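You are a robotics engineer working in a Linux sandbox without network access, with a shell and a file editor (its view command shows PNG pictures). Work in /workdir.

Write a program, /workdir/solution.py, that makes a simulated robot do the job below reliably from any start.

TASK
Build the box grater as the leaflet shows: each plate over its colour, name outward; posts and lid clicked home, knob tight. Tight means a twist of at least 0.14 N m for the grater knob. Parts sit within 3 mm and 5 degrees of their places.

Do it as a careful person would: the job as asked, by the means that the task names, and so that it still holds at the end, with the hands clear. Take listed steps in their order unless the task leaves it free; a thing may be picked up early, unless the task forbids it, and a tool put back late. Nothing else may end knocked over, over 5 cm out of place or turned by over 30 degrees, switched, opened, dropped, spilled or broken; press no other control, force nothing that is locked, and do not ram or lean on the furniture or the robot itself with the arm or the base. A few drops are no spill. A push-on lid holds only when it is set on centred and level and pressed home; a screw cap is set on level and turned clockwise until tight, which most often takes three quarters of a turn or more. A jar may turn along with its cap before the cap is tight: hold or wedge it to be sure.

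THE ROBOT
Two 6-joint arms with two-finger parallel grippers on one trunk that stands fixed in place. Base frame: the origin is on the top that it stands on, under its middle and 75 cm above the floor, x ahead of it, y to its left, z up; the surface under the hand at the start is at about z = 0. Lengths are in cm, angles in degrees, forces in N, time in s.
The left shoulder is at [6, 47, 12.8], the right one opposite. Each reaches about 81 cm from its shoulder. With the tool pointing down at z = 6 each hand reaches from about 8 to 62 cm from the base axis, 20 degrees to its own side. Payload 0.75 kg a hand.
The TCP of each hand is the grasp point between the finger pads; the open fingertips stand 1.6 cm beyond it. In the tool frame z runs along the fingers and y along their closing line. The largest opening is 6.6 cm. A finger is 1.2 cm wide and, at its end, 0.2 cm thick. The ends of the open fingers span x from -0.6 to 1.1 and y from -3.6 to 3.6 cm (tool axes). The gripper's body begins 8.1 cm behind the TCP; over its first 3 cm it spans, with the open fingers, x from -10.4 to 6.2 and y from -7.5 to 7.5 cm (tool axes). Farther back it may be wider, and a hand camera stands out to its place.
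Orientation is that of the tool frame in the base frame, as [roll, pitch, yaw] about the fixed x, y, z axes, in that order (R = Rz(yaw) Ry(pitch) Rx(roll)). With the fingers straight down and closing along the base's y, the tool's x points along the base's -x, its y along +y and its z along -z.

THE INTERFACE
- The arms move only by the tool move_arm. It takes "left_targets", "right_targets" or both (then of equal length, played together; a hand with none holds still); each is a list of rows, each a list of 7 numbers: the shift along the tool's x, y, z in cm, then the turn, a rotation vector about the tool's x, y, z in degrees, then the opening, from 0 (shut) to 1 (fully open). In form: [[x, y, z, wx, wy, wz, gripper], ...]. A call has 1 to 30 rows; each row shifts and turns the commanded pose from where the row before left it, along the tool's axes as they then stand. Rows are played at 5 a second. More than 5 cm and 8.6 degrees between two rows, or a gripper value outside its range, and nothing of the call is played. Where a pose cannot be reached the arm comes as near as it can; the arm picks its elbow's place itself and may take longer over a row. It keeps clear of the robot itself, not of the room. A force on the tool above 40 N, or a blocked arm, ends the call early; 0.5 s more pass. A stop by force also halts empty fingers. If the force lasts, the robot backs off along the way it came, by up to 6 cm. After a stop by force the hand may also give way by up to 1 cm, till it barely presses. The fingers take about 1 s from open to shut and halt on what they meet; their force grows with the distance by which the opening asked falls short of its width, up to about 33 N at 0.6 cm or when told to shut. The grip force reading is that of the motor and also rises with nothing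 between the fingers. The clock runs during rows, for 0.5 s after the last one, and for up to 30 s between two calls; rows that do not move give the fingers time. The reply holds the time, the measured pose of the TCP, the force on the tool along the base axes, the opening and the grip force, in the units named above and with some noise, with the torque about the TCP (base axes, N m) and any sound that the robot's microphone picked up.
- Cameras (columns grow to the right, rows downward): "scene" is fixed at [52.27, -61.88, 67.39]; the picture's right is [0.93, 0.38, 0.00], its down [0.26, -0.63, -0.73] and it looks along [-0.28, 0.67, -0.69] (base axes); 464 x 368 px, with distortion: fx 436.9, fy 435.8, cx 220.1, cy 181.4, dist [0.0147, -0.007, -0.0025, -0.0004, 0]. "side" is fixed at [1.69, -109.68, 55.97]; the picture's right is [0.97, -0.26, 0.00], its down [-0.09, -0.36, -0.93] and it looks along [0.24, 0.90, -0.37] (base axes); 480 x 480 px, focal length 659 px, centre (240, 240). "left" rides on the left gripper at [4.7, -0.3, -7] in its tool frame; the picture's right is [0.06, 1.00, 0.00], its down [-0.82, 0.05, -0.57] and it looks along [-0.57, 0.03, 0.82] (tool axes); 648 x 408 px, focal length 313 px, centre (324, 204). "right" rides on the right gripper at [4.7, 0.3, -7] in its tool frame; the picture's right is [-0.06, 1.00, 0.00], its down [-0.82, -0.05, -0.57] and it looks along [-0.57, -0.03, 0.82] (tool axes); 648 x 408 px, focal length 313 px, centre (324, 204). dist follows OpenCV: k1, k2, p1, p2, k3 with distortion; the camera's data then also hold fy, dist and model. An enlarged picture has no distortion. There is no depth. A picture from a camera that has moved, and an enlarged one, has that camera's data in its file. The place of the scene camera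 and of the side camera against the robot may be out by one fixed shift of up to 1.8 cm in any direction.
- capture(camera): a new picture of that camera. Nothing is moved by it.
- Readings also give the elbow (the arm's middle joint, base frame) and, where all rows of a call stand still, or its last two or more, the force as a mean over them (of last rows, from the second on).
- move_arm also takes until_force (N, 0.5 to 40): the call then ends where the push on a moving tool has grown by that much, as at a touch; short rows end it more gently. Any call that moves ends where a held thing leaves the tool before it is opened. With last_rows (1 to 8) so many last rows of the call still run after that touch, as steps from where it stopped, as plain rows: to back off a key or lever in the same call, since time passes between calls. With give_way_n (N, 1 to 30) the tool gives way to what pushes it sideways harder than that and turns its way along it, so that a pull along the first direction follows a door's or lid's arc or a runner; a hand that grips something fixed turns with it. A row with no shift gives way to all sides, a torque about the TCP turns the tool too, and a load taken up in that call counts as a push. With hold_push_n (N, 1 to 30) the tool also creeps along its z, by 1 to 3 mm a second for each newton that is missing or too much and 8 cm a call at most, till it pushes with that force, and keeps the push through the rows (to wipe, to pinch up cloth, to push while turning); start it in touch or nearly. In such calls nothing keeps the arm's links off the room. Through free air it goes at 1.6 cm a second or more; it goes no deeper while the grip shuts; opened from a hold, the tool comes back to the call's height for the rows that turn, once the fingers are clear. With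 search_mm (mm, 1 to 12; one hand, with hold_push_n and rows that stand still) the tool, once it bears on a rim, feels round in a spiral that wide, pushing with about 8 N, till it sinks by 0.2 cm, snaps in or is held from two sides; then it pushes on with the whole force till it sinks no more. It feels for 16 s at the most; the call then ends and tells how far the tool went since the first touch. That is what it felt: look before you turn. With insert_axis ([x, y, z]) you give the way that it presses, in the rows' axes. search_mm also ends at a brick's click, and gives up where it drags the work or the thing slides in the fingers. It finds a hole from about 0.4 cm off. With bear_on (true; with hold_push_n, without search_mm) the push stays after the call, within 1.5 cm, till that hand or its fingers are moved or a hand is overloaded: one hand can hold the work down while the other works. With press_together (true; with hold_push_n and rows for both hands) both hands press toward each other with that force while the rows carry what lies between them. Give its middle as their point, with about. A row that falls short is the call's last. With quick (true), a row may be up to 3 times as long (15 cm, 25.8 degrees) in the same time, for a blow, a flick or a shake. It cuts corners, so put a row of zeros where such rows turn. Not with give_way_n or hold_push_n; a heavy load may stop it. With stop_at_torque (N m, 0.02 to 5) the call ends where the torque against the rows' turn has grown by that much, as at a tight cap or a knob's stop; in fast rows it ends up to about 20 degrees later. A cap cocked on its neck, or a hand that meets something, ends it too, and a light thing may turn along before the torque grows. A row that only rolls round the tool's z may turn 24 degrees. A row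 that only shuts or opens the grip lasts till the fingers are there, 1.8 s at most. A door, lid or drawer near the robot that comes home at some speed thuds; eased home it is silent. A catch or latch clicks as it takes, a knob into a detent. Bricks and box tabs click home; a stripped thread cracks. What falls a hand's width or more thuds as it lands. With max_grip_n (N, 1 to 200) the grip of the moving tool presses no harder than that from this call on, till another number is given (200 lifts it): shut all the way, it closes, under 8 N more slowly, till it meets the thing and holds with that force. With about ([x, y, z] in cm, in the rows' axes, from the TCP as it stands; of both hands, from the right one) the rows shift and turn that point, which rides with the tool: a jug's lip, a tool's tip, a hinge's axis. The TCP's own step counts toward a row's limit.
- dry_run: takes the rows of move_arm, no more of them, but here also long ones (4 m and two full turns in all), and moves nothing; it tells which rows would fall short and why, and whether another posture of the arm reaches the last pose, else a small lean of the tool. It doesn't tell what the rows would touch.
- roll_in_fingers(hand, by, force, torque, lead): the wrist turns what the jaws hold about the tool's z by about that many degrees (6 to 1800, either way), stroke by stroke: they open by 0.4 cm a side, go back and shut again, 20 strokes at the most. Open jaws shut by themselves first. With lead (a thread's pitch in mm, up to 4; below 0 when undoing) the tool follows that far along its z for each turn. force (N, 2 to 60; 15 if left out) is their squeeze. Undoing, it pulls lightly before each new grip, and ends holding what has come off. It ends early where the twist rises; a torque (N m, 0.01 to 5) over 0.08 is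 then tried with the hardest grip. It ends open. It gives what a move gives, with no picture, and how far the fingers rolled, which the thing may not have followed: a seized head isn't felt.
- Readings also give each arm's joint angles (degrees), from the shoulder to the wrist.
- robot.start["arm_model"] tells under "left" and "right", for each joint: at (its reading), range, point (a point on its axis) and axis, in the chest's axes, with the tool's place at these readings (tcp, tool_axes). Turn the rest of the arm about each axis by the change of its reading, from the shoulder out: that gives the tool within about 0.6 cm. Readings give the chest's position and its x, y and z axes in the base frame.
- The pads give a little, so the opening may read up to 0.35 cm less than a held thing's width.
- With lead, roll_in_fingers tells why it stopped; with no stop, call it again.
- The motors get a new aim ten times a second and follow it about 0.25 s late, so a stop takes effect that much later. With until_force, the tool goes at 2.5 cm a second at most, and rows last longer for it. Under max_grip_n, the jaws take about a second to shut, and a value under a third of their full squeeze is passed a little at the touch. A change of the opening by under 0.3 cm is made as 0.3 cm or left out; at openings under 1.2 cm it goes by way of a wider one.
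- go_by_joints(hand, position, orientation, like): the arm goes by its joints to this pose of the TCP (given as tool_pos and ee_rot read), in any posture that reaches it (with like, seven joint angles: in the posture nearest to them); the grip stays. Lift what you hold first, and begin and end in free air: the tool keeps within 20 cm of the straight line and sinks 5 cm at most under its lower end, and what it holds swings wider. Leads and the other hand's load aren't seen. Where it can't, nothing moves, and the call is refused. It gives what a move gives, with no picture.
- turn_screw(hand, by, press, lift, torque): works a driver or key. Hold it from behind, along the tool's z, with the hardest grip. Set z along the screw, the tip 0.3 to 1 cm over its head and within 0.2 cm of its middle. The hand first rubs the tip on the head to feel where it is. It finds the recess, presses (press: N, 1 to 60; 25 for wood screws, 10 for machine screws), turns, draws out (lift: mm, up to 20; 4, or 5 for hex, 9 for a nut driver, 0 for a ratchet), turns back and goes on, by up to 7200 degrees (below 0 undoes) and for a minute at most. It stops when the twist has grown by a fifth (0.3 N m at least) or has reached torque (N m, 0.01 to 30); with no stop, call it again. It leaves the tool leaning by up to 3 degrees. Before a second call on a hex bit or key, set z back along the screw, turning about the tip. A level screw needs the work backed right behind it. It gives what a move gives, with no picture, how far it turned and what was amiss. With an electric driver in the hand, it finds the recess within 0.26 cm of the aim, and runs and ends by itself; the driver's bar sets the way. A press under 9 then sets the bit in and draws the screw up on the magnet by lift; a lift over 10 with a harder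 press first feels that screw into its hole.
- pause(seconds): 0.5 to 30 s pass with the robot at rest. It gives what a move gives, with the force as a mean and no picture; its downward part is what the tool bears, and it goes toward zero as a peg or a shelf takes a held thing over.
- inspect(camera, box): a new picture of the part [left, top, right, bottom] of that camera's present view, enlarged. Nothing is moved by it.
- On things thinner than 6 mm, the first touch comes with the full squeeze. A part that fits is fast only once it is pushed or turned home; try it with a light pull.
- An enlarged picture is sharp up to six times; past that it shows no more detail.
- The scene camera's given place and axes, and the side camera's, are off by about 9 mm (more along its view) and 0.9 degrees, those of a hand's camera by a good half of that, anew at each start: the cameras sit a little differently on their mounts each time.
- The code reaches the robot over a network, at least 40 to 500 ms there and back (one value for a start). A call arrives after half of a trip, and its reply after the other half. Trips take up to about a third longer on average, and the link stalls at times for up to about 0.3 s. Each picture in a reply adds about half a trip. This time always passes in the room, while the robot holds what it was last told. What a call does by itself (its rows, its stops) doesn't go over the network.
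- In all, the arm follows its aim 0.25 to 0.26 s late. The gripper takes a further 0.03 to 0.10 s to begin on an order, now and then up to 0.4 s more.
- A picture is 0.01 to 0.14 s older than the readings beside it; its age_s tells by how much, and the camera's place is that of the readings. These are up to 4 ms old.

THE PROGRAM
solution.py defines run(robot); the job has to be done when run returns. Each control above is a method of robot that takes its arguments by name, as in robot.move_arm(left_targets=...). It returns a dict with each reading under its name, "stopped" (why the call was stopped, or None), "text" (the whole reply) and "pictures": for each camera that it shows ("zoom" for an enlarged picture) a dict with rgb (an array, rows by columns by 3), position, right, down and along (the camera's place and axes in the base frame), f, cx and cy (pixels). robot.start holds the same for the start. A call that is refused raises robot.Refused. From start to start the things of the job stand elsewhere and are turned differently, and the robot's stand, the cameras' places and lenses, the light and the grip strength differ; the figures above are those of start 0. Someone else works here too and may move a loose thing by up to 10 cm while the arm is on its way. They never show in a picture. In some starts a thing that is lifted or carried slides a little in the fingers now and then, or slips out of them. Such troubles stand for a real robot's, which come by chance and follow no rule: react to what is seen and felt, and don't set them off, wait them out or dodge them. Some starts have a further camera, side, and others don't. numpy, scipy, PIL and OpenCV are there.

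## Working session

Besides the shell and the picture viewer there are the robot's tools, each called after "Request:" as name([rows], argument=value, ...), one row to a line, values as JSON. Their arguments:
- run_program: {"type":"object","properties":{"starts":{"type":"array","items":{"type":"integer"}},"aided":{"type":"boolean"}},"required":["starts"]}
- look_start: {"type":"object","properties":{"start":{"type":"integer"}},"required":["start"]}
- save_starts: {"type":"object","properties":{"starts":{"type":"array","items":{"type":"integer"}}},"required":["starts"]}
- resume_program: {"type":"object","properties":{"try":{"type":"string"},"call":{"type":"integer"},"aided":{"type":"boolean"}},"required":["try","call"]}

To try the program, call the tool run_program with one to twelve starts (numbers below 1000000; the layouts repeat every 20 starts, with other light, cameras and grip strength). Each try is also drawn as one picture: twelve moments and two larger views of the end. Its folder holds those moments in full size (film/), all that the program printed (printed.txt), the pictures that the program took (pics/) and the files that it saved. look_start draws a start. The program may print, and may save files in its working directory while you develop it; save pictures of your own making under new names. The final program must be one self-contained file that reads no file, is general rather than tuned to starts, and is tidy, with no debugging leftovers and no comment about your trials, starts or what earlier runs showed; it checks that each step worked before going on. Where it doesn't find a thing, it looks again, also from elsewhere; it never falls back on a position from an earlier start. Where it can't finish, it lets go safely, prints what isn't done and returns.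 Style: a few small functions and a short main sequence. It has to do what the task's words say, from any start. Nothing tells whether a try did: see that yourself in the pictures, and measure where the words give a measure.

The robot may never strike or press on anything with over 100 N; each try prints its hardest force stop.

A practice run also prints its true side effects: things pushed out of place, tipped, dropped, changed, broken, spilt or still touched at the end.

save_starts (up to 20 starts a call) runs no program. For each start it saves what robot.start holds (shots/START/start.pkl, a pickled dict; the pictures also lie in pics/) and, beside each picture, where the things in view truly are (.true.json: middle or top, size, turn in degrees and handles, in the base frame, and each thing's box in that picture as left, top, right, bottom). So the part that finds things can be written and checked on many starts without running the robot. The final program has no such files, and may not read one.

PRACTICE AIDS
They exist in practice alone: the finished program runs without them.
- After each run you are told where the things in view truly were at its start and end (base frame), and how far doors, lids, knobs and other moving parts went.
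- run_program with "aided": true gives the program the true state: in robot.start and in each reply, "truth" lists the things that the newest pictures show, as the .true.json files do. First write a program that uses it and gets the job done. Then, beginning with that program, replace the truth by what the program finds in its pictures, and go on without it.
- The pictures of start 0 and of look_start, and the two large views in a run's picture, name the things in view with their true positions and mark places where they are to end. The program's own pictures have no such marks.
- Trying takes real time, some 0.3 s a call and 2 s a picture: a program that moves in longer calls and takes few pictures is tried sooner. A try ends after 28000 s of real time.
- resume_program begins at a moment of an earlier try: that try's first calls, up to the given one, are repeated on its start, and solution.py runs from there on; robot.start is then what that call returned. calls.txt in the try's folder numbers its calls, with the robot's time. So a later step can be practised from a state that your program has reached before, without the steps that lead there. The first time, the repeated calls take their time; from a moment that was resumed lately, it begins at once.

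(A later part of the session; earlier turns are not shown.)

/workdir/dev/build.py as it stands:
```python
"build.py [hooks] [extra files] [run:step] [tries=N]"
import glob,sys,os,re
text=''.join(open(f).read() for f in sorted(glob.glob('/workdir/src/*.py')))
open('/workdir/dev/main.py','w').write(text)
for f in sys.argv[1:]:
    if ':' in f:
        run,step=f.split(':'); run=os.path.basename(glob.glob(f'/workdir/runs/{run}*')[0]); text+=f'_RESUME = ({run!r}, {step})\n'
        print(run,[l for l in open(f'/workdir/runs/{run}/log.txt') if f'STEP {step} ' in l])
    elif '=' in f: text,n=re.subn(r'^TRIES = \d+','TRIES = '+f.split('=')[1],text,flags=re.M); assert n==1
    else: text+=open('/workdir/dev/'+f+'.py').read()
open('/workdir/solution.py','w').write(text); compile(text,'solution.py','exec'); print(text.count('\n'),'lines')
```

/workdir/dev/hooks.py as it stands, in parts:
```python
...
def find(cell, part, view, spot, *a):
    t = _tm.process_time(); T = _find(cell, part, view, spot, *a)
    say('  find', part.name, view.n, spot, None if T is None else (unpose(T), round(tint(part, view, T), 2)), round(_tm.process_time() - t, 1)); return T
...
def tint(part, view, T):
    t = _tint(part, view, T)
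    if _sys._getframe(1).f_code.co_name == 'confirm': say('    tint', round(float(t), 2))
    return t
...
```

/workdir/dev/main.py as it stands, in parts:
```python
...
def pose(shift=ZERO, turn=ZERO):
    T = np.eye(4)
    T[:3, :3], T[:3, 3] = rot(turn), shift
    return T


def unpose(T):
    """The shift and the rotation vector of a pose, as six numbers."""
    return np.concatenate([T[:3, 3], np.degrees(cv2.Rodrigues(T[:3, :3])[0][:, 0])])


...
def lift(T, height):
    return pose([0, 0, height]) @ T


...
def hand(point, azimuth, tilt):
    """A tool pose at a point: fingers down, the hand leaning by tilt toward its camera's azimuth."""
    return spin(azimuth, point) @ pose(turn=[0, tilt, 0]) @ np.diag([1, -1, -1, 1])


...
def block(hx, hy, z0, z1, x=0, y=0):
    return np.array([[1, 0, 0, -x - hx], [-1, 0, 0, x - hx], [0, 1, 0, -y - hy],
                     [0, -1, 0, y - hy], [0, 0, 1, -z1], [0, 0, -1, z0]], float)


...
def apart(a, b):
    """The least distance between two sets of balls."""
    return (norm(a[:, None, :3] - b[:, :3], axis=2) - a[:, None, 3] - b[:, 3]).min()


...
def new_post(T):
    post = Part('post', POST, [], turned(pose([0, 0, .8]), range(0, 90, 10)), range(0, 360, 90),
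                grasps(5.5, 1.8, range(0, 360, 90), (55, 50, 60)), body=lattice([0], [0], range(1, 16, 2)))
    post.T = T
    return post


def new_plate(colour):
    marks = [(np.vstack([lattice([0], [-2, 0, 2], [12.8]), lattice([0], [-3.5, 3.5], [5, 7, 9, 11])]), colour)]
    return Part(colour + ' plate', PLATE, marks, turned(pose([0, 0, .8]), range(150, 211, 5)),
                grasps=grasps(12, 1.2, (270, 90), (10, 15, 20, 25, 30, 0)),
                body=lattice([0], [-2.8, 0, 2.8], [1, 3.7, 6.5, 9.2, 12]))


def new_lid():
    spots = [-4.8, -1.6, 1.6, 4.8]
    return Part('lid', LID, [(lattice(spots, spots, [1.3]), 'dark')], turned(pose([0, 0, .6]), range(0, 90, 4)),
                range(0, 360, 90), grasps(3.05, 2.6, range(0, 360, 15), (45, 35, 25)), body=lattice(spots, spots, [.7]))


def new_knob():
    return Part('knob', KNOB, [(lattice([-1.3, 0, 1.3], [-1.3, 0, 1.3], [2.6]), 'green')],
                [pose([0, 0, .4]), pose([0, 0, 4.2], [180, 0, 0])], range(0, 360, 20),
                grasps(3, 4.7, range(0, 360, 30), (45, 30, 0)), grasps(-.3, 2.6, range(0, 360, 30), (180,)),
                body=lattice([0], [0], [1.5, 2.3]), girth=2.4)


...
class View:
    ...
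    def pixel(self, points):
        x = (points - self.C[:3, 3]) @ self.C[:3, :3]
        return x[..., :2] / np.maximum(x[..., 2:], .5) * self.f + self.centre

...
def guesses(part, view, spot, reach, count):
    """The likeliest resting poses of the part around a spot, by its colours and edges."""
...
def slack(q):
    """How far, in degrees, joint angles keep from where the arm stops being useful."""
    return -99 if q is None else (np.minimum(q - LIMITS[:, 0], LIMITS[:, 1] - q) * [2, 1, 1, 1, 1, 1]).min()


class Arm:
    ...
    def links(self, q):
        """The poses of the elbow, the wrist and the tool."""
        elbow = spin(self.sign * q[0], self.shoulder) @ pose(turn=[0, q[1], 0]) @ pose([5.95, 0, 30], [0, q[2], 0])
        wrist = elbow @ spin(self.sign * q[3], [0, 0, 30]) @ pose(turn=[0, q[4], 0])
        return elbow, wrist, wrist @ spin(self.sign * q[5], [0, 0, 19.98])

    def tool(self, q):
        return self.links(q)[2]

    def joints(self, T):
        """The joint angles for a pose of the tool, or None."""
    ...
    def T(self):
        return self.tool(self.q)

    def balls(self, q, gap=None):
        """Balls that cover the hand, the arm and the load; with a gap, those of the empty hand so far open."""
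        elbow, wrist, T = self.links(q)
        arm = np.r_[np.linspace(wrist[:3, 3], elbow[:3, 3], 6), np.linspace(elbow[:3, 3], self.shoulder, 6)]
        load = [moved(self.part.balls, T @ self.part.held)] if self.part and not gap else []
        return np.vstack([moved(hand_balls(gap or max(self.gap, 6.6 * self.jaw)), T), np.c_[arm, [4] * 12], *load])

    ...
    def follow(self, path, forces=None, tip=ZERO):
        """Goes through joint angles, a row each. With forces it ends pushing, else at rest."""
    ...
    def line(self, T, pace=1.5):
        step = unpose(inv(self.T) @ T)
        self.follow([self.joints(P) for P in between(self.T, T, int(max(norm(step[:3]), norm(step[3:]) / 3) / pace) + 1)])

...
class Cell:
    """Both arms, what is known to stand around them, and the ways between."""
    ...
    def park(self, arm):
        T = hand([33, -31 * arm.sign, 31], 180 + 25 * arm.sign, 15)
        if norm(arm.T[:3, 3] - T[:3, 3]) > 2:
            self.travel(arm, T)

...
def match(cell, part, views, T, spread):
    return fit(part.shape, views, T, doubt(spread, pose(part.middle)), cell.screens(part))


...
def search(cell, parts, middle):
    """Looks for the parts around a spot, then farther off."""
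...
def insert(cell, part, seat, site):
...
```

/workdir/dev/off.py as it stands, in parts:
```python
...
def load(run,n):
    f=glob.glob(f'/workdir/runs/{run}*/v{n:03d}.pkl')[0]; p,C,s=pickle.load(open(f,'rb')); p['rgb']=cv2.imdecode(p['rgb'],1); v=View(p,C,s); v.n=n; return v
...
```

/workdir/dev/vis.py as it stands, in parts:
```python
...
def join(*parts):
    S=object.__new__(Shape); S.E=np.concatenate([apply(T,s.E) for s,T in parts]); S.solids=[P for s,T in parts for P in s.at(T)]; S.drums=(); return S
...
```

View /workdir/dev/m1.png

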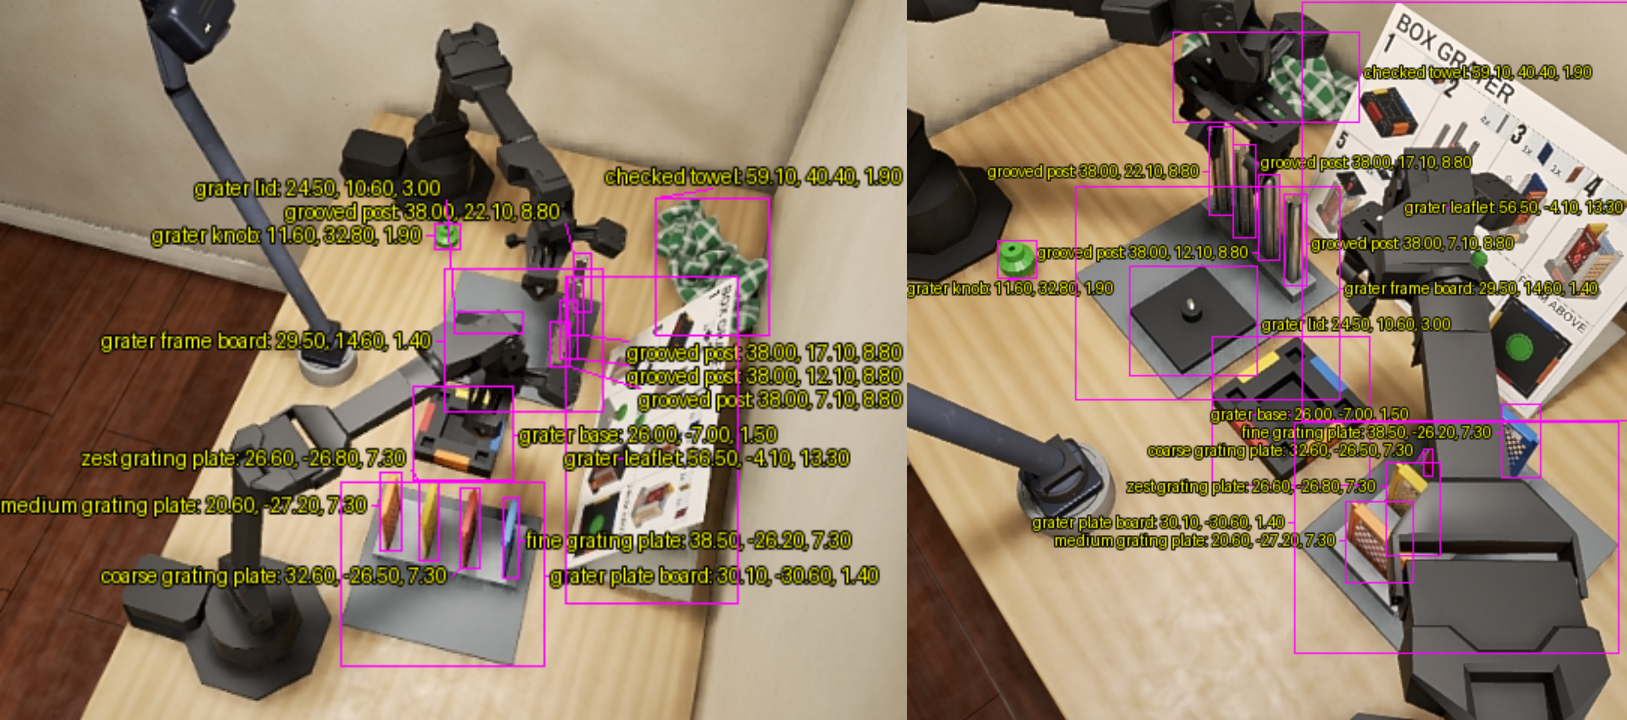

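Request:
resume_program(try="041_start4", call=240)

```text
start 4: the program ran to its end; ended at 513 s after 3 calls; force stops 0; side effects: none; picture: runs/043_start4/film.png
truly, at the start (base frame, cm): grater base middle [31.8, -5.8, 1.5], turned -88.0 degrees; coarse grating plate middle [37.9, -26.2, 7.3], turned -93.0 degrees; medium grating plate middle [25.9, -25.6, 7.3], turned -93.0 degrees; fine grating plate middle [43.9, -26.4, 7.3], turned -93.0 degrees; zest grating plate middle [31.9, -25.9, 7.3], turned -93.0 degrees; grooved post middle [42.7, 22.3, 8.8], turned -89.0 degrees; grooved post middle [42.7, 17.3, 8.8], turned -89.0 degrees; grooved post middle [42.8, 12.3, 8.8], turned -89.0 degrees; grooved post middle [42.8, 7.3, 8.8], turned -89.0 degrees; grater lid middle [29.3, 10.6, 3.0], turned -89.0 degrees; grater knob middle [40.4, 34.8, 1.9], turned 104.0 degrees; grater plate board middle [35.0, -30.0, 1.4], turned -93.0 degrees; grater frame board middle [34.3, 14.7, 1.4], turned -89.0 degrees; grater leaflet middle [61.7, -10.6, 13.3], turned -92.0 degrees
truly, at the end (base frame, cm): grater base middle [32.1, -6.1, 1.5], turned -82.0 degrees; coarse grating plate middle [37.9, -26.2, 7.3], turned -93.0 degrees; medium grating plate middle [32.8, -10.6, 9.5], turned 7.0 degrees; fine grating plate middle [36.5, -5.5, 9.5], turned 98.0 degrees; zest grating plate middle [31.6, -1.7, 9.5], turned -173.0 degrees; grooved post middle [28.2, -11.1, 9.4], turned -82.0 degrees; grooved post middle [37.2, -10.0, 9.4], turned -83.0 degrees; grooved post middle [27.1, -2.2, 9.4], turned -81.0 degrees; grooved post middle [36.0, -1.0, 9.4], turned -82.0 degrees; grater lid middle [29.3, 10.6, 3.0], turned -89.0 degrees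; grater knob middle [40.4, 34.8, 1.9], turned 104.0 degrees; grater frame board middle [34.2, 14.7, 1.4], turned -89.0 degrees; grater leaflet middle [61.7, -10.6, 13.3], turned -92.0 degrees; grater plate board middle [35.0, -30.0, 1.4], turned -93.0 degrees; checked towel middle [64.1, 40.4, 1.9], its own corners [[60.2, 50.6, 0.1], [54.8, 41.1, 0.1], [71.9, 35.1, 1.0], [72.2, 38.5, 0.1]], 22% lying open
[242 511s] TROUBLE install red plate Trouble('the red plate is not where it was')
Stopped, as the red plate is not where it was. Not done: lid, knob, red plate
[243 513s] END real 3 cpu 1
```

```bash
cd /workdir; cat runs/043_start4/log.txt | cut -c1-400; cat runs/043_start4/calls.txt | tail -5; python3 - <<'E'
import sys; sys.path.insert(0,'dev')
from off import *
import types
m=sys.modules['sol']=types.ModuleType('sol')
for c in (Arm, Cell, Part, Shape, Grasp, Fit): setattr(m,c.__name__,c)
for run,st in (('041_start4',11),('041_start2',4),('041_start6',8)):
    d,res,n=pickle.load(open(f'runs/{run}/s{st:02d}.pkl','rb'))
    for a in d['arms']: print(run,a.side,a.q,a.aim,a.T[:3,3])
E
```

```text
[240 510s] STEP 11 install red plate
[240 510s]  take red plate right z [ 0.09  0.21 -0.97] x [ 0.   -0.98 -0.21]
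[241 511s]    ! ["right hand out of reach, approached as far as the arm can: row 2 (row 2: the arm would meet the robot's body; short by 0.4 cm and 0.0 degrees)", "right joints allow a turn about the tool's z of: [100.0, 0.0]"]
[242 511s]   fit confirm plate [61] [0. 0. 0. 0. 0. 0.] 0 0 at [ 38.61 -25.7    0.23]
[242 511s] TROUBLE install red plate Trouble('the red plate is not where it was')
[243 513s]    ! ['right hand out of reach, approached as far as the arm can: row 4 (row 4: the arm is stretched; short by 2.6 cm and 7.0 degrees)', "right joints allow a turn about the tool's z of: [100.0, -250.0]"]
[243 513s] END real 3 cpu 1
239 509.6 s move_arm
240 509.7 s capture
241 511.1 s move_arm
242 511.2 s capture
243 512.9 s move_arm
041_start4 left [ 31.8  -16.8   93.3   -1.85  88.71   6.66] [ 31.21 -17.04  92.12  -0.92  89.14   9.83] [32.94 31.05 30.93]
041_start4 right [ 74.38  19.95  76.79 -32.42  71.85  73.91] [ 77.16  18.32  75.2  -35.52  70.19  74.66] [29.24 -1.66 18.8 ]
041_start2 left [ 69.13 -17.13  87.43  16.33 124.04  48.61] [ 30.69 -17.07  92.62   0.07  89.71   0.18] [ 8.75 26.73 34.61]
041_start2 right [ 72.29 -15.94 117.15 -10.8   61.32  31.29] [ 72.86 -16.56 116.27 -10.93  62.18  31.15] [ 19.16 -16.59  18.7 ]
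041_start6 left [ 43.89  23.28  98.91  70.91  36.7  -96.2 ] [ 44.62  22.25  98.57  70.52  36.44 -92.87] [37.23  1.3  10.19]
041_start6 right [ 31.99 -17.29  93.63  -1.87  88.66   6.69] [ 30.54 -17.61  92.43  -0.97  92.29   8.17] [ 32.71 -31.09  31.01]
```

```bash
cd /workdir; cat > dev/probe.py <<'E'

import pickle, re
def run(robot):
    cell = Cell(robot); rng = np.random.default_rng(0); out = []
    for a in cell.arms: cell.park(a)
    def sweep(arm, qs):
        P = [arm.tool(arm.aim)] + [arm.tool(q) for q in qs]
        rows = [[*map(float, unpose(inv(A) @ B)), 1.0] for A, B in zip(P, P[1:])]
        try: t = robot.dry_run(**{arm.side + '_targets': rows})['text']
        except robot.Refused as e: t = 'refused ' + str(e)
        out.append((arm.side, np.array(qs), arm.mate.aim.copy(), t))
    R, L = cell.right, cell.left
    L.follow(list(np.linspace(L.q, [0, -10, 90, 0, 90, 0], 15)))
    for k in range(160):
        q = np.array([0, rng.uniform(-40, 45), rng.uniform(40, 135), rng.uniform(-70, 70), rng.uniform(30, 120), rng.uniform(-90, 90)])
        if R.tool(q)[2, 3] < 3: continue
        sweep(R, [np.r_[a, q[1:]] for a in np.r_[45, np.arange(29) * 1.5 + 58]])
    for T in (hand([30, -5, 8], 90, 55), hand([30, 0, 32], 90, 30), hand([28, 5, 25], 130, 20)):
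        q = L.joints(T); L.follow(list(np.linspace(L.q, L.joints(lift(T, 25) if T[2,3] < 10 else T), 20)))
        if T[2, 3] < 10: L.line(lift(T, 14))
        for k in range(50):
            G = hand(L.T[:3, 3] + rng.normal(0, 5, 3) + [0, 3, 3], rng.uniform(180, 340), rng.uniform(0, 60))
            qs = [R.joints(pose([0, -s, 0]) @ G) for s in np.linspace(29, 0, 30)]
            if all(slack(q) > 0 for q in qs): sweep(R, qs)
    pickle.dump(out, open('probe.pkl', 'wb')); print(len(out)); print(out[0][3]); print(out[-1][3])
E
python3 dev/build.py probe
```

```text
1243 lines
```

Request:
run_program(starts=[1])

```text
start 1: the program ran to its end; ended at 97 s after 220 calls; force stops 0; side effects: none; picture: runs/044_start1/film.png
truly, at the start (base frame, cm): grater base middle [31.0, -12.0, 1.5], turned -90.0 degrees; coarse grating plate middle [38.5, -30.5, 7.3], turned -92.0 degrees; medium grating plate middle [26.5, -30.0, 7.3], turned -92.0 degrees; fine grating plate middle [44.5, -30.8, 7.3], turned -92.0 degrees; zest grating plate middle [32.5, -30.3, 7.3], turned -92.0 degrees; grooved post middle [43.0, 17.1, 8.8], turned -90.0 degrees; grooved post middle [43.0, 12.1, 8.8], turned -90.0 degrees; grooved post middle [43.0, 7.1, 8.8], turned -90.0 degrees; grooved post middle [43.0, 2.1, 8.8], turned -90.0 degrees; grater lid middle [31.3, 15.0, 3.0], turned -171.0 degrees; grater knob middle [43.7, 29.5, 1.9], turned -2.0 degrees; grater frame board middle [34.5, 9.6, 1.4], turned -90.0 degrees; grater plate board middle [35.6, -34.4, 1.4], turned -92.0 degrees; grater leaflet middle [61.6, -14.1, 13.3], turned -89.0 degrees; checked towel middle [64.1, 35.4, 1.9], its own corners [[60.2, 45.6, 0.1], [54.9, 36.1, 0.1], [71.9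, 30.1, 1.0], [72.2, 33.5, 0.1]], 22% lying open
truly, at the end (base frame, cm): grater base middle [31.0, -12.0, 1.5], turned -90.0 degrees; coarse grating plate middle [38.5, -30.5, 7.3], turned -92.0 degrees; medium grating plate middle [26.5, -30.0, 7.3], turned -92.0 degrees; fine grating plate middle [44.5, -30.8, 7.3], turned -92.0 degrees; zest grating plate middle [32.5, -30.3, 7.3], turned -92.0 degrees; grooved post middle [43.0, 17.1, 8.8], turned -90.0 degrees; grooved post middle [43.0, 12.1, 8.8], turned -90.0 degrees; grooved post middle [43.0, 7.1, 8.8], turned -90.0 degrees; grooved post middle [43.0, 2.1, 8.8], turned -90.0 degrees; grater lid middle [31.3, 15.0, 3.0], turned -171.0 degrees; grater knob middle [43.7, 29.5, 1.9], turned -2.0 degrees; grater frame board middle [34.5, 9.6, 1.4], turned -90.0 degrees; grater plate board middle [35.6, -34.4, 1.4], turned -92.0 degrees; grater leaflet middle [61.6, -14.1, 13.3], turned -89.0 degrees
211
right hand would fall short: row 15, 16, 17, 18, 19, 20, 21, 22, 23, 24, 25, 26, 27, 28, 29, 30 (row 15: the arm would meet the robot's body; short by 0.6 cm and 1.0 degrees; no clear posture reaches the last pose from here)
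right hand would fall short: row 29, 30 (row 29: the arm would meet the other arm; short by 1.1 cm and 0.0 degrees; no clear posture reaches the last pose from here; it does with the tool turned by [15.0, 3.0, 0.0] degrees about the base axes)
```

```bash
cd /workdir; cat > dev/t10.py <<'E'
import sys; sys.path.insert(0,'dev')
from off import *
import re,collections
class Fake:
    start=pickle.load(open(glob.glob('shots/1/start.pkl')[0],'rb'))
cell=Cell(Fake()); R,L=cell.right,cell.left
out=pickle.load(open('runs/044_start1/probe.pkl','rb'))
body=[];oth=[]
for side,qs,mq,t in out:
    m=re.search(r'\(row (\d+): ([^;]*); short by ([\d.]+) cm',t)
    if not m:
        if mq[0]!=0: oth.append((None,min(apart(R.balls(q,6.6),L.balls(mq,6.6)) for q in qs)))
        continue
    k=int(m[1])-1
    if 'body' in m[2] and k>1: body.append((qs[k],float(m[3])))
    elif 'other' in m[2] and k>0: oth.append((apart(R.balls(qs[k-1],6.6),L.balls(mq,6.6)),apart(R.balls(qs[k],6.6),L.balls(mq,6.6)),float(m[3])))
    else: print(k,m[2],qs[k])
body.sort(key=lambda b:b[0][0])
for q,s in body[:25]+body[25::8]:
    e,w,T=R.links(q); print(q.round(),s,'elbow',e[:3,3].round(),'wrist',w[:3,3].round(),'tcp',T[:3,3].round())
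print(len(body))
print(sorted([np.round(o,1).tolist() for o in oth if o[0] is not None],key=lambda o:-o[1])); print(sorted(round(float(o[1]),1) for o in oth if o[0] is None)[:20])
E
python3 dev/t10.py
```

```text
0 joint 5 at its end (1 is at the shoulder) [ 45.   -37.59  51.81  23.89  88.25  20.77]
0 the arm would meet the robot's body [ 45.   -36.55  58.43  62.3   44.63  63.37]
[72. 39. 85. 55. 71. 46.] 0.8 elbow [ 13. -25.  32.] wrist [21. -1. 16.] tcp [6. 3. 3.]
[74. 33. 84. 46. 77. 82.] 1.1 elbow [ 12. -26.  35.] wrist [19. -1. 21.] tcp [5. 1. 7.]
[ 76.  22. 108.  60.  40.  41.] 1.1 elbow [ 10. -31.  38.] wrist [16. -8. 19.] tcp [7. 2. 4.]
[ 78.  14.  66. -64.  31.  56.] 0.6 elbow [  9. -34.  40.] wrist [15. -5. 46.] tcp [28. 10. 44.]
[78. 29. 40. 50. 33. 41.] 0.9 elbow [ 10. -28.  36.] wrist [16. -0. 46.] tcp [12. 19. 46.]
[ 78. -25. 122.   6.  57. -14.] 0.4 elbow [  4. -54.  42.] wrist [ 11. -25.  39.] tcp [ 11. -16.  21.]
[ 78.  -7. 135.  67.  92.  27.] 0.4 elbow [  6. -45.  43.] wrist [ 12. -22.  25.] tcp [ -7. -23.  19.]
[ 78.  19.  77. -51.  95.   5.] 0.6 elbow [  9. -32.  39.] wrist [16. -3. 36.] tcp [30. -9. 24.]
[ 78. -14.  86.  55. 114. -26.] 0.3 elbow [  6. -48.  43.] wrist [ 12. -20.  52.] tcp [ -4. -22.  40.]
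[ 78.   9.  71.  13.  60. -20.] 0.6 elbow [  8. -37.  42.] wrist [15. -8. 47.] tcp [14.  5. 32.]
[78. 36. 62. 17. 38. 60.] 0.9 elbow [ 11. -25.  34.] wrist [17.  4. 30.] tcp [17. 19. 16.]
[ 78.  27.  63.  53.  35. -29.] 0.9 elbow [ 10. -29.  37.] wrist [17.  1. 37.] tcp [11. 19. 30.]
[ 78. -27.  83.  41.  51. -81.] 0.6 elbow [  4. -55.  42.] wrist [ 10. -31.  59.] tcp [  3. -12.  57.]
[ 78.  -6.  59. -57.  82. -36.] 0.6 elbow [  7. -44.  43.] wrist [ 12. -21.  61.] tcp [ 30. -16.  54.]
[ 78.  17.  59.  62.  63. -71.] 0.7 elbow [  9. -33.  40.] wrist [15. -4. 47.] tcp [ 2. 10. 41.]
[ 78.  -4.  99.  69. 115.  -7.] 0.4 elbow [  7. -43.  43.] wrist [ 13. -14.  40.] tcp [ -5. -19.  35.]
[ 78.  24.  87.   4. 101. -15.] 0.5 elbow [ 10. -30.  38.] wrist [16. -2. 27.] tcp [ 12. -13.  10.]
[ 78.  39. 132. -68. 108.  87.] 0.4 elbow [ 11. -24.  32.] wrist [ 12. -19.   3.] tcp [ 28. -31.   8.]
[ 78.  41.  54.  66. 110.  58.] 0.7 elbow [ 11. -23.  31.] wrist [18.  6. 29.] tcp [-1.  2. 22.]
[ 78.   1.  62.  42. 113. -42.] 0.3 elbow [  7. -41.  43.] wrist [ 13. -15.  56.] tcp [  1. -13.  41.]
[78.  6. 82. 60. 34. 42.] 0.7 elbow [  8. -38.  42.] wrist [14. -9. 43.] tcp [ 9. 10. 38.]
[78. 12. 43. 31. 31. 46.] 0.8 elbow [  9. -35.  41.] wrist [ 14. -11.  58.] tcp [13.  9. 61.]
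[ 78.   4. 128. -61. 106. -78.] 0.3 elbow [  8. -39.  42.] wrist [ 13. -18.  22.] tcp [ 27. -31.  19.]
[ 78. -11.  81.  65.  81. -43.] 0.5 elbow [  6. -47.  43.] wrist [ 12. -19.  54.] tcp [ -4. -10.  47.]
[ 78. -19. 124. -38.  41. -38.] 0.4 elbow [  5. -51.  43.] wrist [ 11. -23.  35.] tcp [ 22. -13.  22.]
[ 78.  10.  93.  43.  80. -38.] 0.6 elbow [  8. -36.  41.] wrist [15. -8. 35.] tcp [ 2. -5. 20.]
[ 78.  33.  63. -50.  90.  39.] 0.5 elbow [ 11. -26.  35.] wrist [17.  3. 31.] tcp [32. -2. 19.]
[ 78.  14.  87. -47.  91. -33.] 0.6 elbow [  9. -34.  40.] wrist [15. -6. 35.] tcp [ 29. -12.  21.]
[ 78.  23. 121. -51.  93.  58.] 0.3 elbow [ 10. -30.  38.] wrist [ 14. -13.  14.] tcp [ 26. -27.   7.]
[78.  8. 86. 56. 38. 35.] 0.6 elbow [  8. -37.  42.] wrist [15. -8. 40.] tcp [ 8.  9. 32.]
[ 78.  22.  48. -21.  77. -13.] 0.6 elbow [ 10. -31.  38.] wrist [16. -3. 49.] tcp [25.  6. 33.]
[ 78.   6. 104.  36.  40.  22.] 0.5 elbow [  8. -38.  42.] wrist [ 14. -11.  32.] tcp [ 9.  2. 17.]
[ 78.  17.  93. -16.  86.  17.] 0.5 elbow [  9. -33.  40.] wrist [15. -5. 29.] tcp [ 19. -12.  11.]
[ 78. -23.  81.   2.  48.  50.] 0.5 elbow [  5. -53.  43.] wrist [ 10. -28.  59.] tcp [14. -9. 53.]
[ 78.  28.  96. -52.  38. -32.] 0.8 elbow [ 10. -28.  37.] wrist [16. -4. 20.] tcp [27.  3.  5.]
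[ 78.  11. 115. -44.  58. -22.] 0.5 elbow [  9. -36.  41.] wrist [ 14. -12.  23.] tcp [ 26. -13.   7.]
[ 78.  21. 127.  62. 102. -68.] 0.4 elbow [ 10. -31.  39.] wrist [ 13. -15.  13.] tcp [ -6. -21.  12.]
[ 78. -13.  55.  69. 113. -38.] 0.3 elbow [  6. -48.  43.] wrist [ 10. -28.  66.] tcp [ -7. -25.  55.]
[ 79.  13. 128.  -8. 116.  -0.] 0.5 elbow [  8. -34.  41.] wrist [ 12. -16.  17.] tcp [ 11. -36.  13.]
[ 79. -27.  67.  32.  81.  72.] 1.0 elbow [  4. -55.  42.] wrist [  8. -37.  65.] tcp [  0. -20.  57.]
145
[[-0.5, -1.5, 1.1], [-1.9, -2.4, 0.9], [-2.5, -3.0, 0.7], [-3.3, -3.0, 0.6], [-3.2, -3.3, 0.8], [-3.3, -3.3, 0.6], [-3.2, -3.3, 1.1], [-2.8, -3.4, 1.1], [-3.5, -3.6, 0.6], [-3.9, -3.6, 1.1], [-3.9, -4.0, 0.8], [-3.6, -4.2, 1.1], [-4.2, -4.2, 0.5], [-4.4, -4.8, 1.0], [-4.2, -4.9, 0.6], [-5.0, -5.0, 0.8], [-4.2, -5.1, 1.0], [-4.2, -5.1, 1.3], [-5.7, -6.2, 0.7]]
[-5.8, -4.9, -4.7, -4.4, -4.4, -4.1, -4.0, -3.7, -3.5, -3.5, -3.3, -3.3, -3.2, -2.7, -2.7, -2.6, -2.3, -1.7, -1.5, -1.4]
```

```bash
cd /workdir; dev/lg 041_start13 45 92; dev/lg 041_start17 30 54;  python3 - <<'E'
import pickle
s=pickle.load(open('shots/1/start.pkl','rb'))
for j in s['arm_model']['right']['joints'] if 'joints' in s['arm_model']['right'] else s['arm_model']['right']: print(j)
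E
```

```text
[46 110s] fit confirm plate [20] [-0.55 -0.25 0.16 -0.92 2.7 1.98] 0.96 50 at [ 40.28 -20.84 0.79]
[46 110s] name 1.0 [np.float32(0.12), np.float32(0.67)]
[46 110s] find yellow plate 19 [ 28.5 -18.84 0. ] (array([ 28.95, -20.38, 0.66, 9.05, 2.54, -179.17]), np.float32(0.63)) 0.9
[48 115s] fit confirm plate [21] [ 0.21 -0.25 -0.05 0.04 -1.08 -0.33] 0.98 50 at [ 28.75 -20.13 0.6 ]
[48 115s] name 1.0 [np.float32(0.26), np.float32(0.85)]
[48 115s] find red plate 19 [ 28.5 -18.84 0. ] (array([ 34.79, -20.74, 0.54, 5.65, -0.22, -176.98]), np.float32(0.96)) 0.8
[50 118s] fit confirm plate [22] [-0.16 -0.7 -0.12 -2.07 0.93 -1.96] 0.98 50 at [ 34.92 -20.03 0.43]
[50 118s] name 1.0 [np.float32(0.16), np.float32(0.84)]
[50 118s] find orange plate 19 [ 28.5 -18.84 0. ] (array([ 22.42, -20.43, 0.86, -6.12, -1.58, 179.44]), np.float32(0.76)) 0.8
[52 122s] fit confirm plate [23] [ 0.25 0.09 -0.08 0.8 -0.92 -0.64] 1.0 51 at [ 22.17 -20.52 0.76]
[52 122s] name 1.0 [np.float32(0.34), np.float32(0.8)]
[52 122s] STEP 3 place_base 
[52 122s] take base right z [ 0. 0. -1.] x [0.02 1. 0. ]
[54 130s] fit confirm base [24] [ 0.03 -0.03 0.02 0.16 0.5 -0.21] 1.0 42 at [26.52 -0.87 0.02]
[57 136s] gap 3.55 grip 33.3
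[64 153s] fit confirm base [25] [-0.1 0.2 -0.01 -0.02 0.08 -0.25] 1.0 94 at [26.48 -3.25 -0.01]
[64 153s] STEP 4 install post
[65 157s] take post left z [-0. -0.82 -0.57] x [ 0. 0.57 -0.82]
[67 163s] fit confirm post [26] [-0.17 0.21 0.13 1.8 0.58 -4.33] 1.0 58 at [38.31 27.09 0.93]
[70 168s] gap 1.7 grip 32.7
[73 177s] fit measure post [27] [ 0.07 -0.03 -0. 0.24 -0.21 -0.03] 1.0 20 at [24.49 -9.44 6.22]
[73 177s] fit measure post [27] [ 0.08 0.04 -0.01 1.09 -0.3 -0.14] 1.0 20 at [24.55 -9.42 6.21]
[76 184s] fit watch base [28] [-0.06 -0.07 0.05 -0.08 -0.19 -0.03] 0.92 48 at [26.45 -3.34 0.05]
[78 189s] fit watch base [29] [ 0.04 0.02 -0.04 0.01 0. -0. ] 1.0 44 at [26.5 -3.22 -0.04]
[78 189s] fit align post [28, 29] [ 0.04 -0.02 0. -1.95 0.14 0.67] 1.0 58 at [24.47 -9.35 3.44]
[78 189s] fit align post [28, 29] [ 0.04 -0.02 0. -1.94 0.15 0.98] 1.0 58 at [24.47 -9.35 3.44]
[82 202s] guide -3.0 [-0.13 0.07 -0.14]
[83 204s] guide -10.0 [-0.1 0.04 0.35]
[84 206s] ! ['heard: snap']
[84 206s] guide -16.0 [-0.1 0.05 0.24]
[86 209s] TROUBLE install post Trouble('out of reach')
[87 210s] TROUBLE in recover Trouble('out of reach')
[88 211s] TROUBLE in recover Trouble('out of reach')
[89 212s] TROUBLE in recover Trouble('out of reach')
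[90 213s] TROUBLE in recover Trouble('out of reach')
[91 220s] END real 275 cpu 29
[31 75s] find base 13 [24.62 0.03 0. ] (array([24.83, -0.17, -0.65, 1.46, 3.15, -0.35]), np.float32(0.49)) 0.8
[31 75s] fit calibrate base [13] [ 0. -0. -0. -0. 0.02 -0. ] 1.0 88 at [24.83 -0.17 -0.65]
[31 75s] cal [26.59 -1.91 -0.29 0.95 -0.14 -0.07 -2.71 -2.28 0.95 -0.1 0.41 0.29 -0.31 -0.21 -0.15 0.75 -0.36 0.25 -0.91 -3.57 1.73 -0.39 -0.84 -0.87 0.47 -0.3 -0.13] [0.77 1.23 0.79 0.79 0.
[31 75s] STEP 2 survey 
[33 80s] find post rack 14 [28.59 20.09 0. ] (array([38.71, 19.46, -0.18, -0.35, 0.01, -0.83]), np.float32(1.0)) 2.2
[35 86s] fit confirm rack [15] [0.05 0.14 0.16 0.14 0. 0.37] 1.0 316 at [38.76 19.61 -0.02]
[35 86s] find lid 14 [28.59 20.09 0. ] (array([26.29, 19.07, 0.95, 0.53, 0.66, 75.38]), np.float32(0.72)) 1.0
[37 90s] fit confirm lid [16] [ 0.07 -0.08 -0.16 -0.5 -0.4 0.3 ] 0.94 95 at [26.39 19.12 0.78]
[39 94s] find knob 17 [28.59 32.09 0. ] None 0.7
[41 99s] find knob 18 [10.59 32.09 0. ] None 0.6
[43 104s] find knob 19 [46.59 32.09 0. ] None 0.6
[45 108s] find knob 20 [28.59 50.09 0. ] None 0.7
[47 114s] find knob 21 [28.59 14.09 0. ] None 0.5
[49 118s] find knob 22 [41.32 44.81 0. ] None 0.6
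[51 123s] find knob 23 [15.86 19.36 0. ] None 0.6
[53 127s] find knob 24 [41.32 19.36 0. ] None 0.5
[53 127s] TROUBLE survey Trouble('the knob is not to be found')
at
range
point
axis
slides
tcp
tool_axes
```

```bash
cd /workdir; python3 dev/off.py 3 041_start17:14r 17r 18r 20r 23r 041_start13:28; python3 - <<'E'
import pickle
s=pickle.load(open('shots/1/start.pkl','rb'))
print(s['arm_model']['right']['range'],s['arm_model']['left']['range'])
E
```

```text
[[-175.0, 175.0], [-104.0, 70.0], [0.0, 0.0], [2.0, 178.0], [-175.0, 175.0], [-105.0, 126.0], [-175.0, 175.0]] [[-175.0, 175.0], [-104.0, 70.0], [0.0, 0.0], [2.0, 178.0], [-175.0, 175.0], [-105.0, 126.0], [-175.0, 175.0]]
```

View /workdir/dev/m1.png

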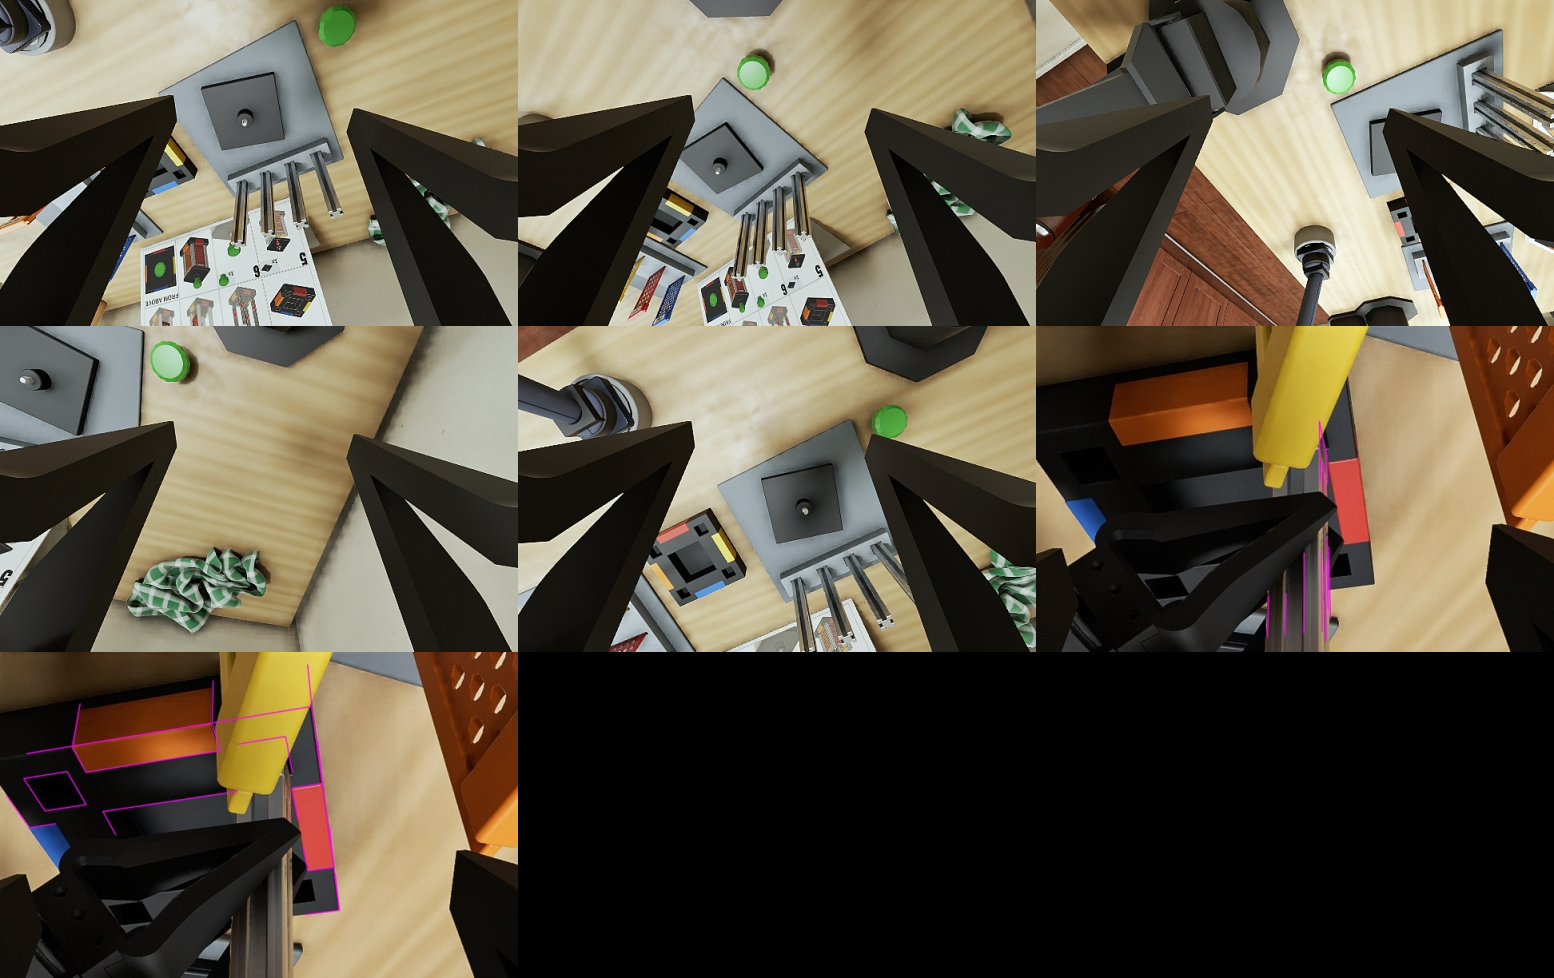

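```bash
cd /workdir; cat >> dev/off.py <<'E'
import types,time
_m=sys.modules['sol']=types.ModuleType('sol')
for _c in (Arm, Cell, Part, Shape, Grasp, Fit): setattr(_m,_c.__name__,_c)
def state(run,st):
    c=Cell.__new__(Cell); c.__dict__,res,n=pickle.load(open(glob.glob(f'/workdir/runs/{run}*/s{st:02d}.pkl')[0],'rb'))
    for p in c.parts[1:]:
        new = new_plate(p.name.split()[0]) if 'plate' in p.name else new_post(None) if p.name == 'post' else new_lid() if p.name == 'lid' else new_knob()
        p.__dict__ = dict(new.__dict__, T=p.T, last=p.last, held=p.held)
    return c,res
E
cat > dev/t11.py <<'E'
import sys; sys.path.insert(0,'dev')
from off import *
cell,_=state('041_start17',2); k=new_knob(); ims=[]
for n,spot in ((14,[28.6,32,0]),(17,[28.6,32,0]),(18,[10.6,32,0]),(20,[28.6,50,0])):
    v=load('041_start17',n); G=guesses(k,v,np.array(spot),14,6)
    for T in G[:4]:
        f=match(cell,k,[v],T,[.5,.5,.5,3,3,4]); print(n,unpose(T),f.T[:3,3],round(f.share,2),f.count,round(float(tint(k,v,f.T)),2))
    u=v.pixel(np.array([19.3,36,3.8])).astype(int); print('hsv',v.hsv[:,u[1],u[0]])
cell,_=state('041_start3',2); p=new_plate('red'); v=load('041_start3',22); cell.boards=[block(40,20,0,2.8,31,-35)]
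T=find(cell,p,v,np.array([40.4,-25.6,0]),3,3); print(unpose(T)); 
for T in guesses(p,v,np.array([40.4,-25.6,0]),3,3):
    f=match(cell,p,[v],T,[.5,.5,.5,3,3,4]); print(unpose(T),f.T[:3,3],round(f.share,2),f.count,round(float(tint(p,v,f.T)),2))
E
python3 dev/t11.py; python3 dev/off.py 3 041_start0:24r 25r 26r 27r 28r 29r
```

```text
14 [20.1 36.   0.4  0.   0.   0. ] [20.09 36.02  0.34] 0.88 40 1.0
14 [ 20.6  36.    4.2 180.    0.    0. ] [20.19 36.14  4.85] 0.43 56 1.0
14 [ 19.1  36.5   4.2 180.    0.    0. ] [19.56 36.4   4.36] 0.43 51 0.95
14 [42.6 18.   0.4  0.   0.   0. ] [42.58 18.65  0.57] 0.83 47 0.0
hsv [107.58   0.69   0.5 ]
17 [20.1 36.5  0.4  0.   0.   0. ] [20.03 36.31  0.64] 0.98 40 0.22
17 [ 19.6  36.5   4.2 180.    0.    0. ] [20.12 36.07  5.26] 0.52 56 0.21
17 [20.1 38.   0.4  0.   0.   0. ] [20.09 37.42  0.55] 0.67 39 0.09
17 [ 21.1  36.5   4.2 180.    0.    0. ] [19.93 36.94  4.79] 0.61 57 0.31
hsv [131.03   0.17   0.84]
18 [20.1 36.5  0.4  0.   0.   0. ] [20.11 36.35  0.47] 0.95 39 0.22
18 [20.1 38.   0.4  0.   0.   0. ] [20.11 36.46  0.64] 0.97 39 0.22
18 [ 20.6  37.    4.2 180.    0.    0. ] [20.41 37.7   4.06] 0.65 54 0.22
18 [21.6 18.   0.4  0.   0.   0. ] [22.04 18.11  0.35] 0.48 31 0.0
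hsv [130.51   0.17   0.95]
20 [20.1 36.5  0.4  0.   0.   0. ] [20.15 36.2   0.5 ] 1.0 39 0.22
20 [20.1 38.   0.4  0.   0.   0. ] [20.3  37.41  0.18] 0.67 39 0.11
20 [ 20.6  39.    4.2 180.    0.    0. ] [20.44 38.58  4.18] 0.47 55 0.22
20 [ 21.1  36.5   4.2 180.    0.    0. ] [20.47 37.57  3.89] 0.65 55 0.22
hsv [133.11   0.16   0.85]
[  40.5   -25.51    0.58    5.42    0.62 -178.91]
[ 39.4 -26.1   0.8   0.   -0.  180. ] [ 40.5  -25.51   0.58] 0.96 50 0.97
[ 40.9 -25.1   0.8   0.   -0.  180. ] [ 41.   -24.96   1.46] 0.87 53 0.69
[ 42.4 -25.1   0.8   0.    0.  165. ] [ 42.42 -24.41   0.96] 0.82 50 0.39
```

View /workdir/dev/m1.png

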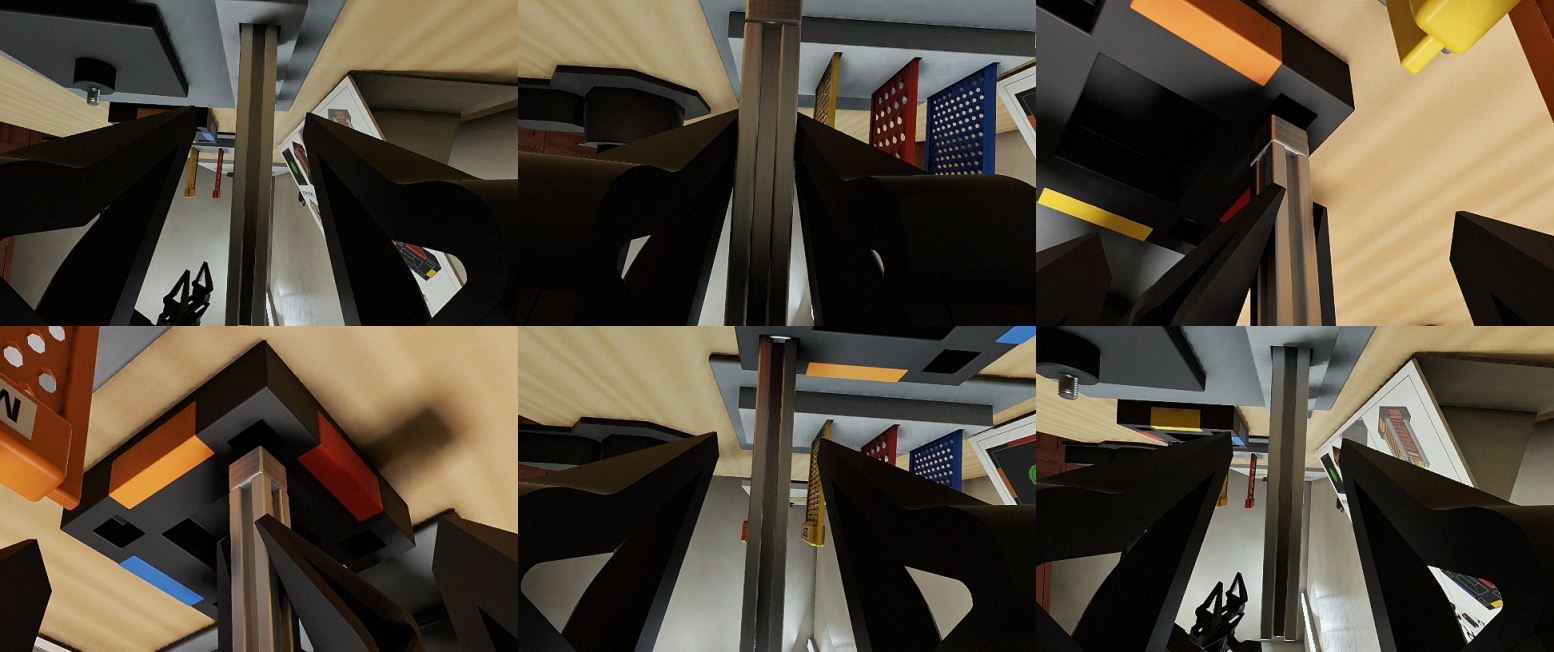

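```bash
cd /workdir; cat > dev/probe.py <<'E'

import pickle, re
def run(robot):
    cell = Cell(robot); rng = np.random.default_rng(0); out = []
    for a in cell.arms: cell.park(a)
    arm = cell.left
    for k in range(60):
        q = np.array([rng.uniform(-30, 70), rng.uniform(-45, 25), 0, rng.uniform(-60, 60), rng.uniform(10, 110), rng.uniform(-170, 170)])
        qs = [np.r_[q[:2], a, q[3:]] for a in np.r_[100, np.arange(29) * 2 + 115]]
        qs = [p for p in qs if arm.tool(p)[2, 3] > 1]
        if len(qs) < 3: continue
        P = [arm.tool(arm.aim)] + [arm.tool(q) for q in qs]
        rows = [[*map(float, unpose(inv(A) @ B)), 1.0] for A, B in zip(P, P[1:])]
        t = robot.dry_run(left_targets=rows)['text']
        m = re.search(r'\(row (\d+): ([^;]*); short by ([\d.]+) cm', t); p = qs[int(m[1]) - 1] if m else qs[-1]
        e, w, T = arm.links(p); rz = lambda X: (round(norm(X[:2, 3] - arm.shoulder[:2])), round(X[2, 3]))
        out.append((p[2], f'{p.round().astype(int).tolist()} w{rz(w)} t{rz(T)} {m[2][-14:] if m else "ok"}'))
    print('\n'.join(o[1] for o in sorted(out) if not o[1].endswith('ok') or o[0] > 150))
E
python3 dev/build.py probe
```

```text
1236 lines
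```

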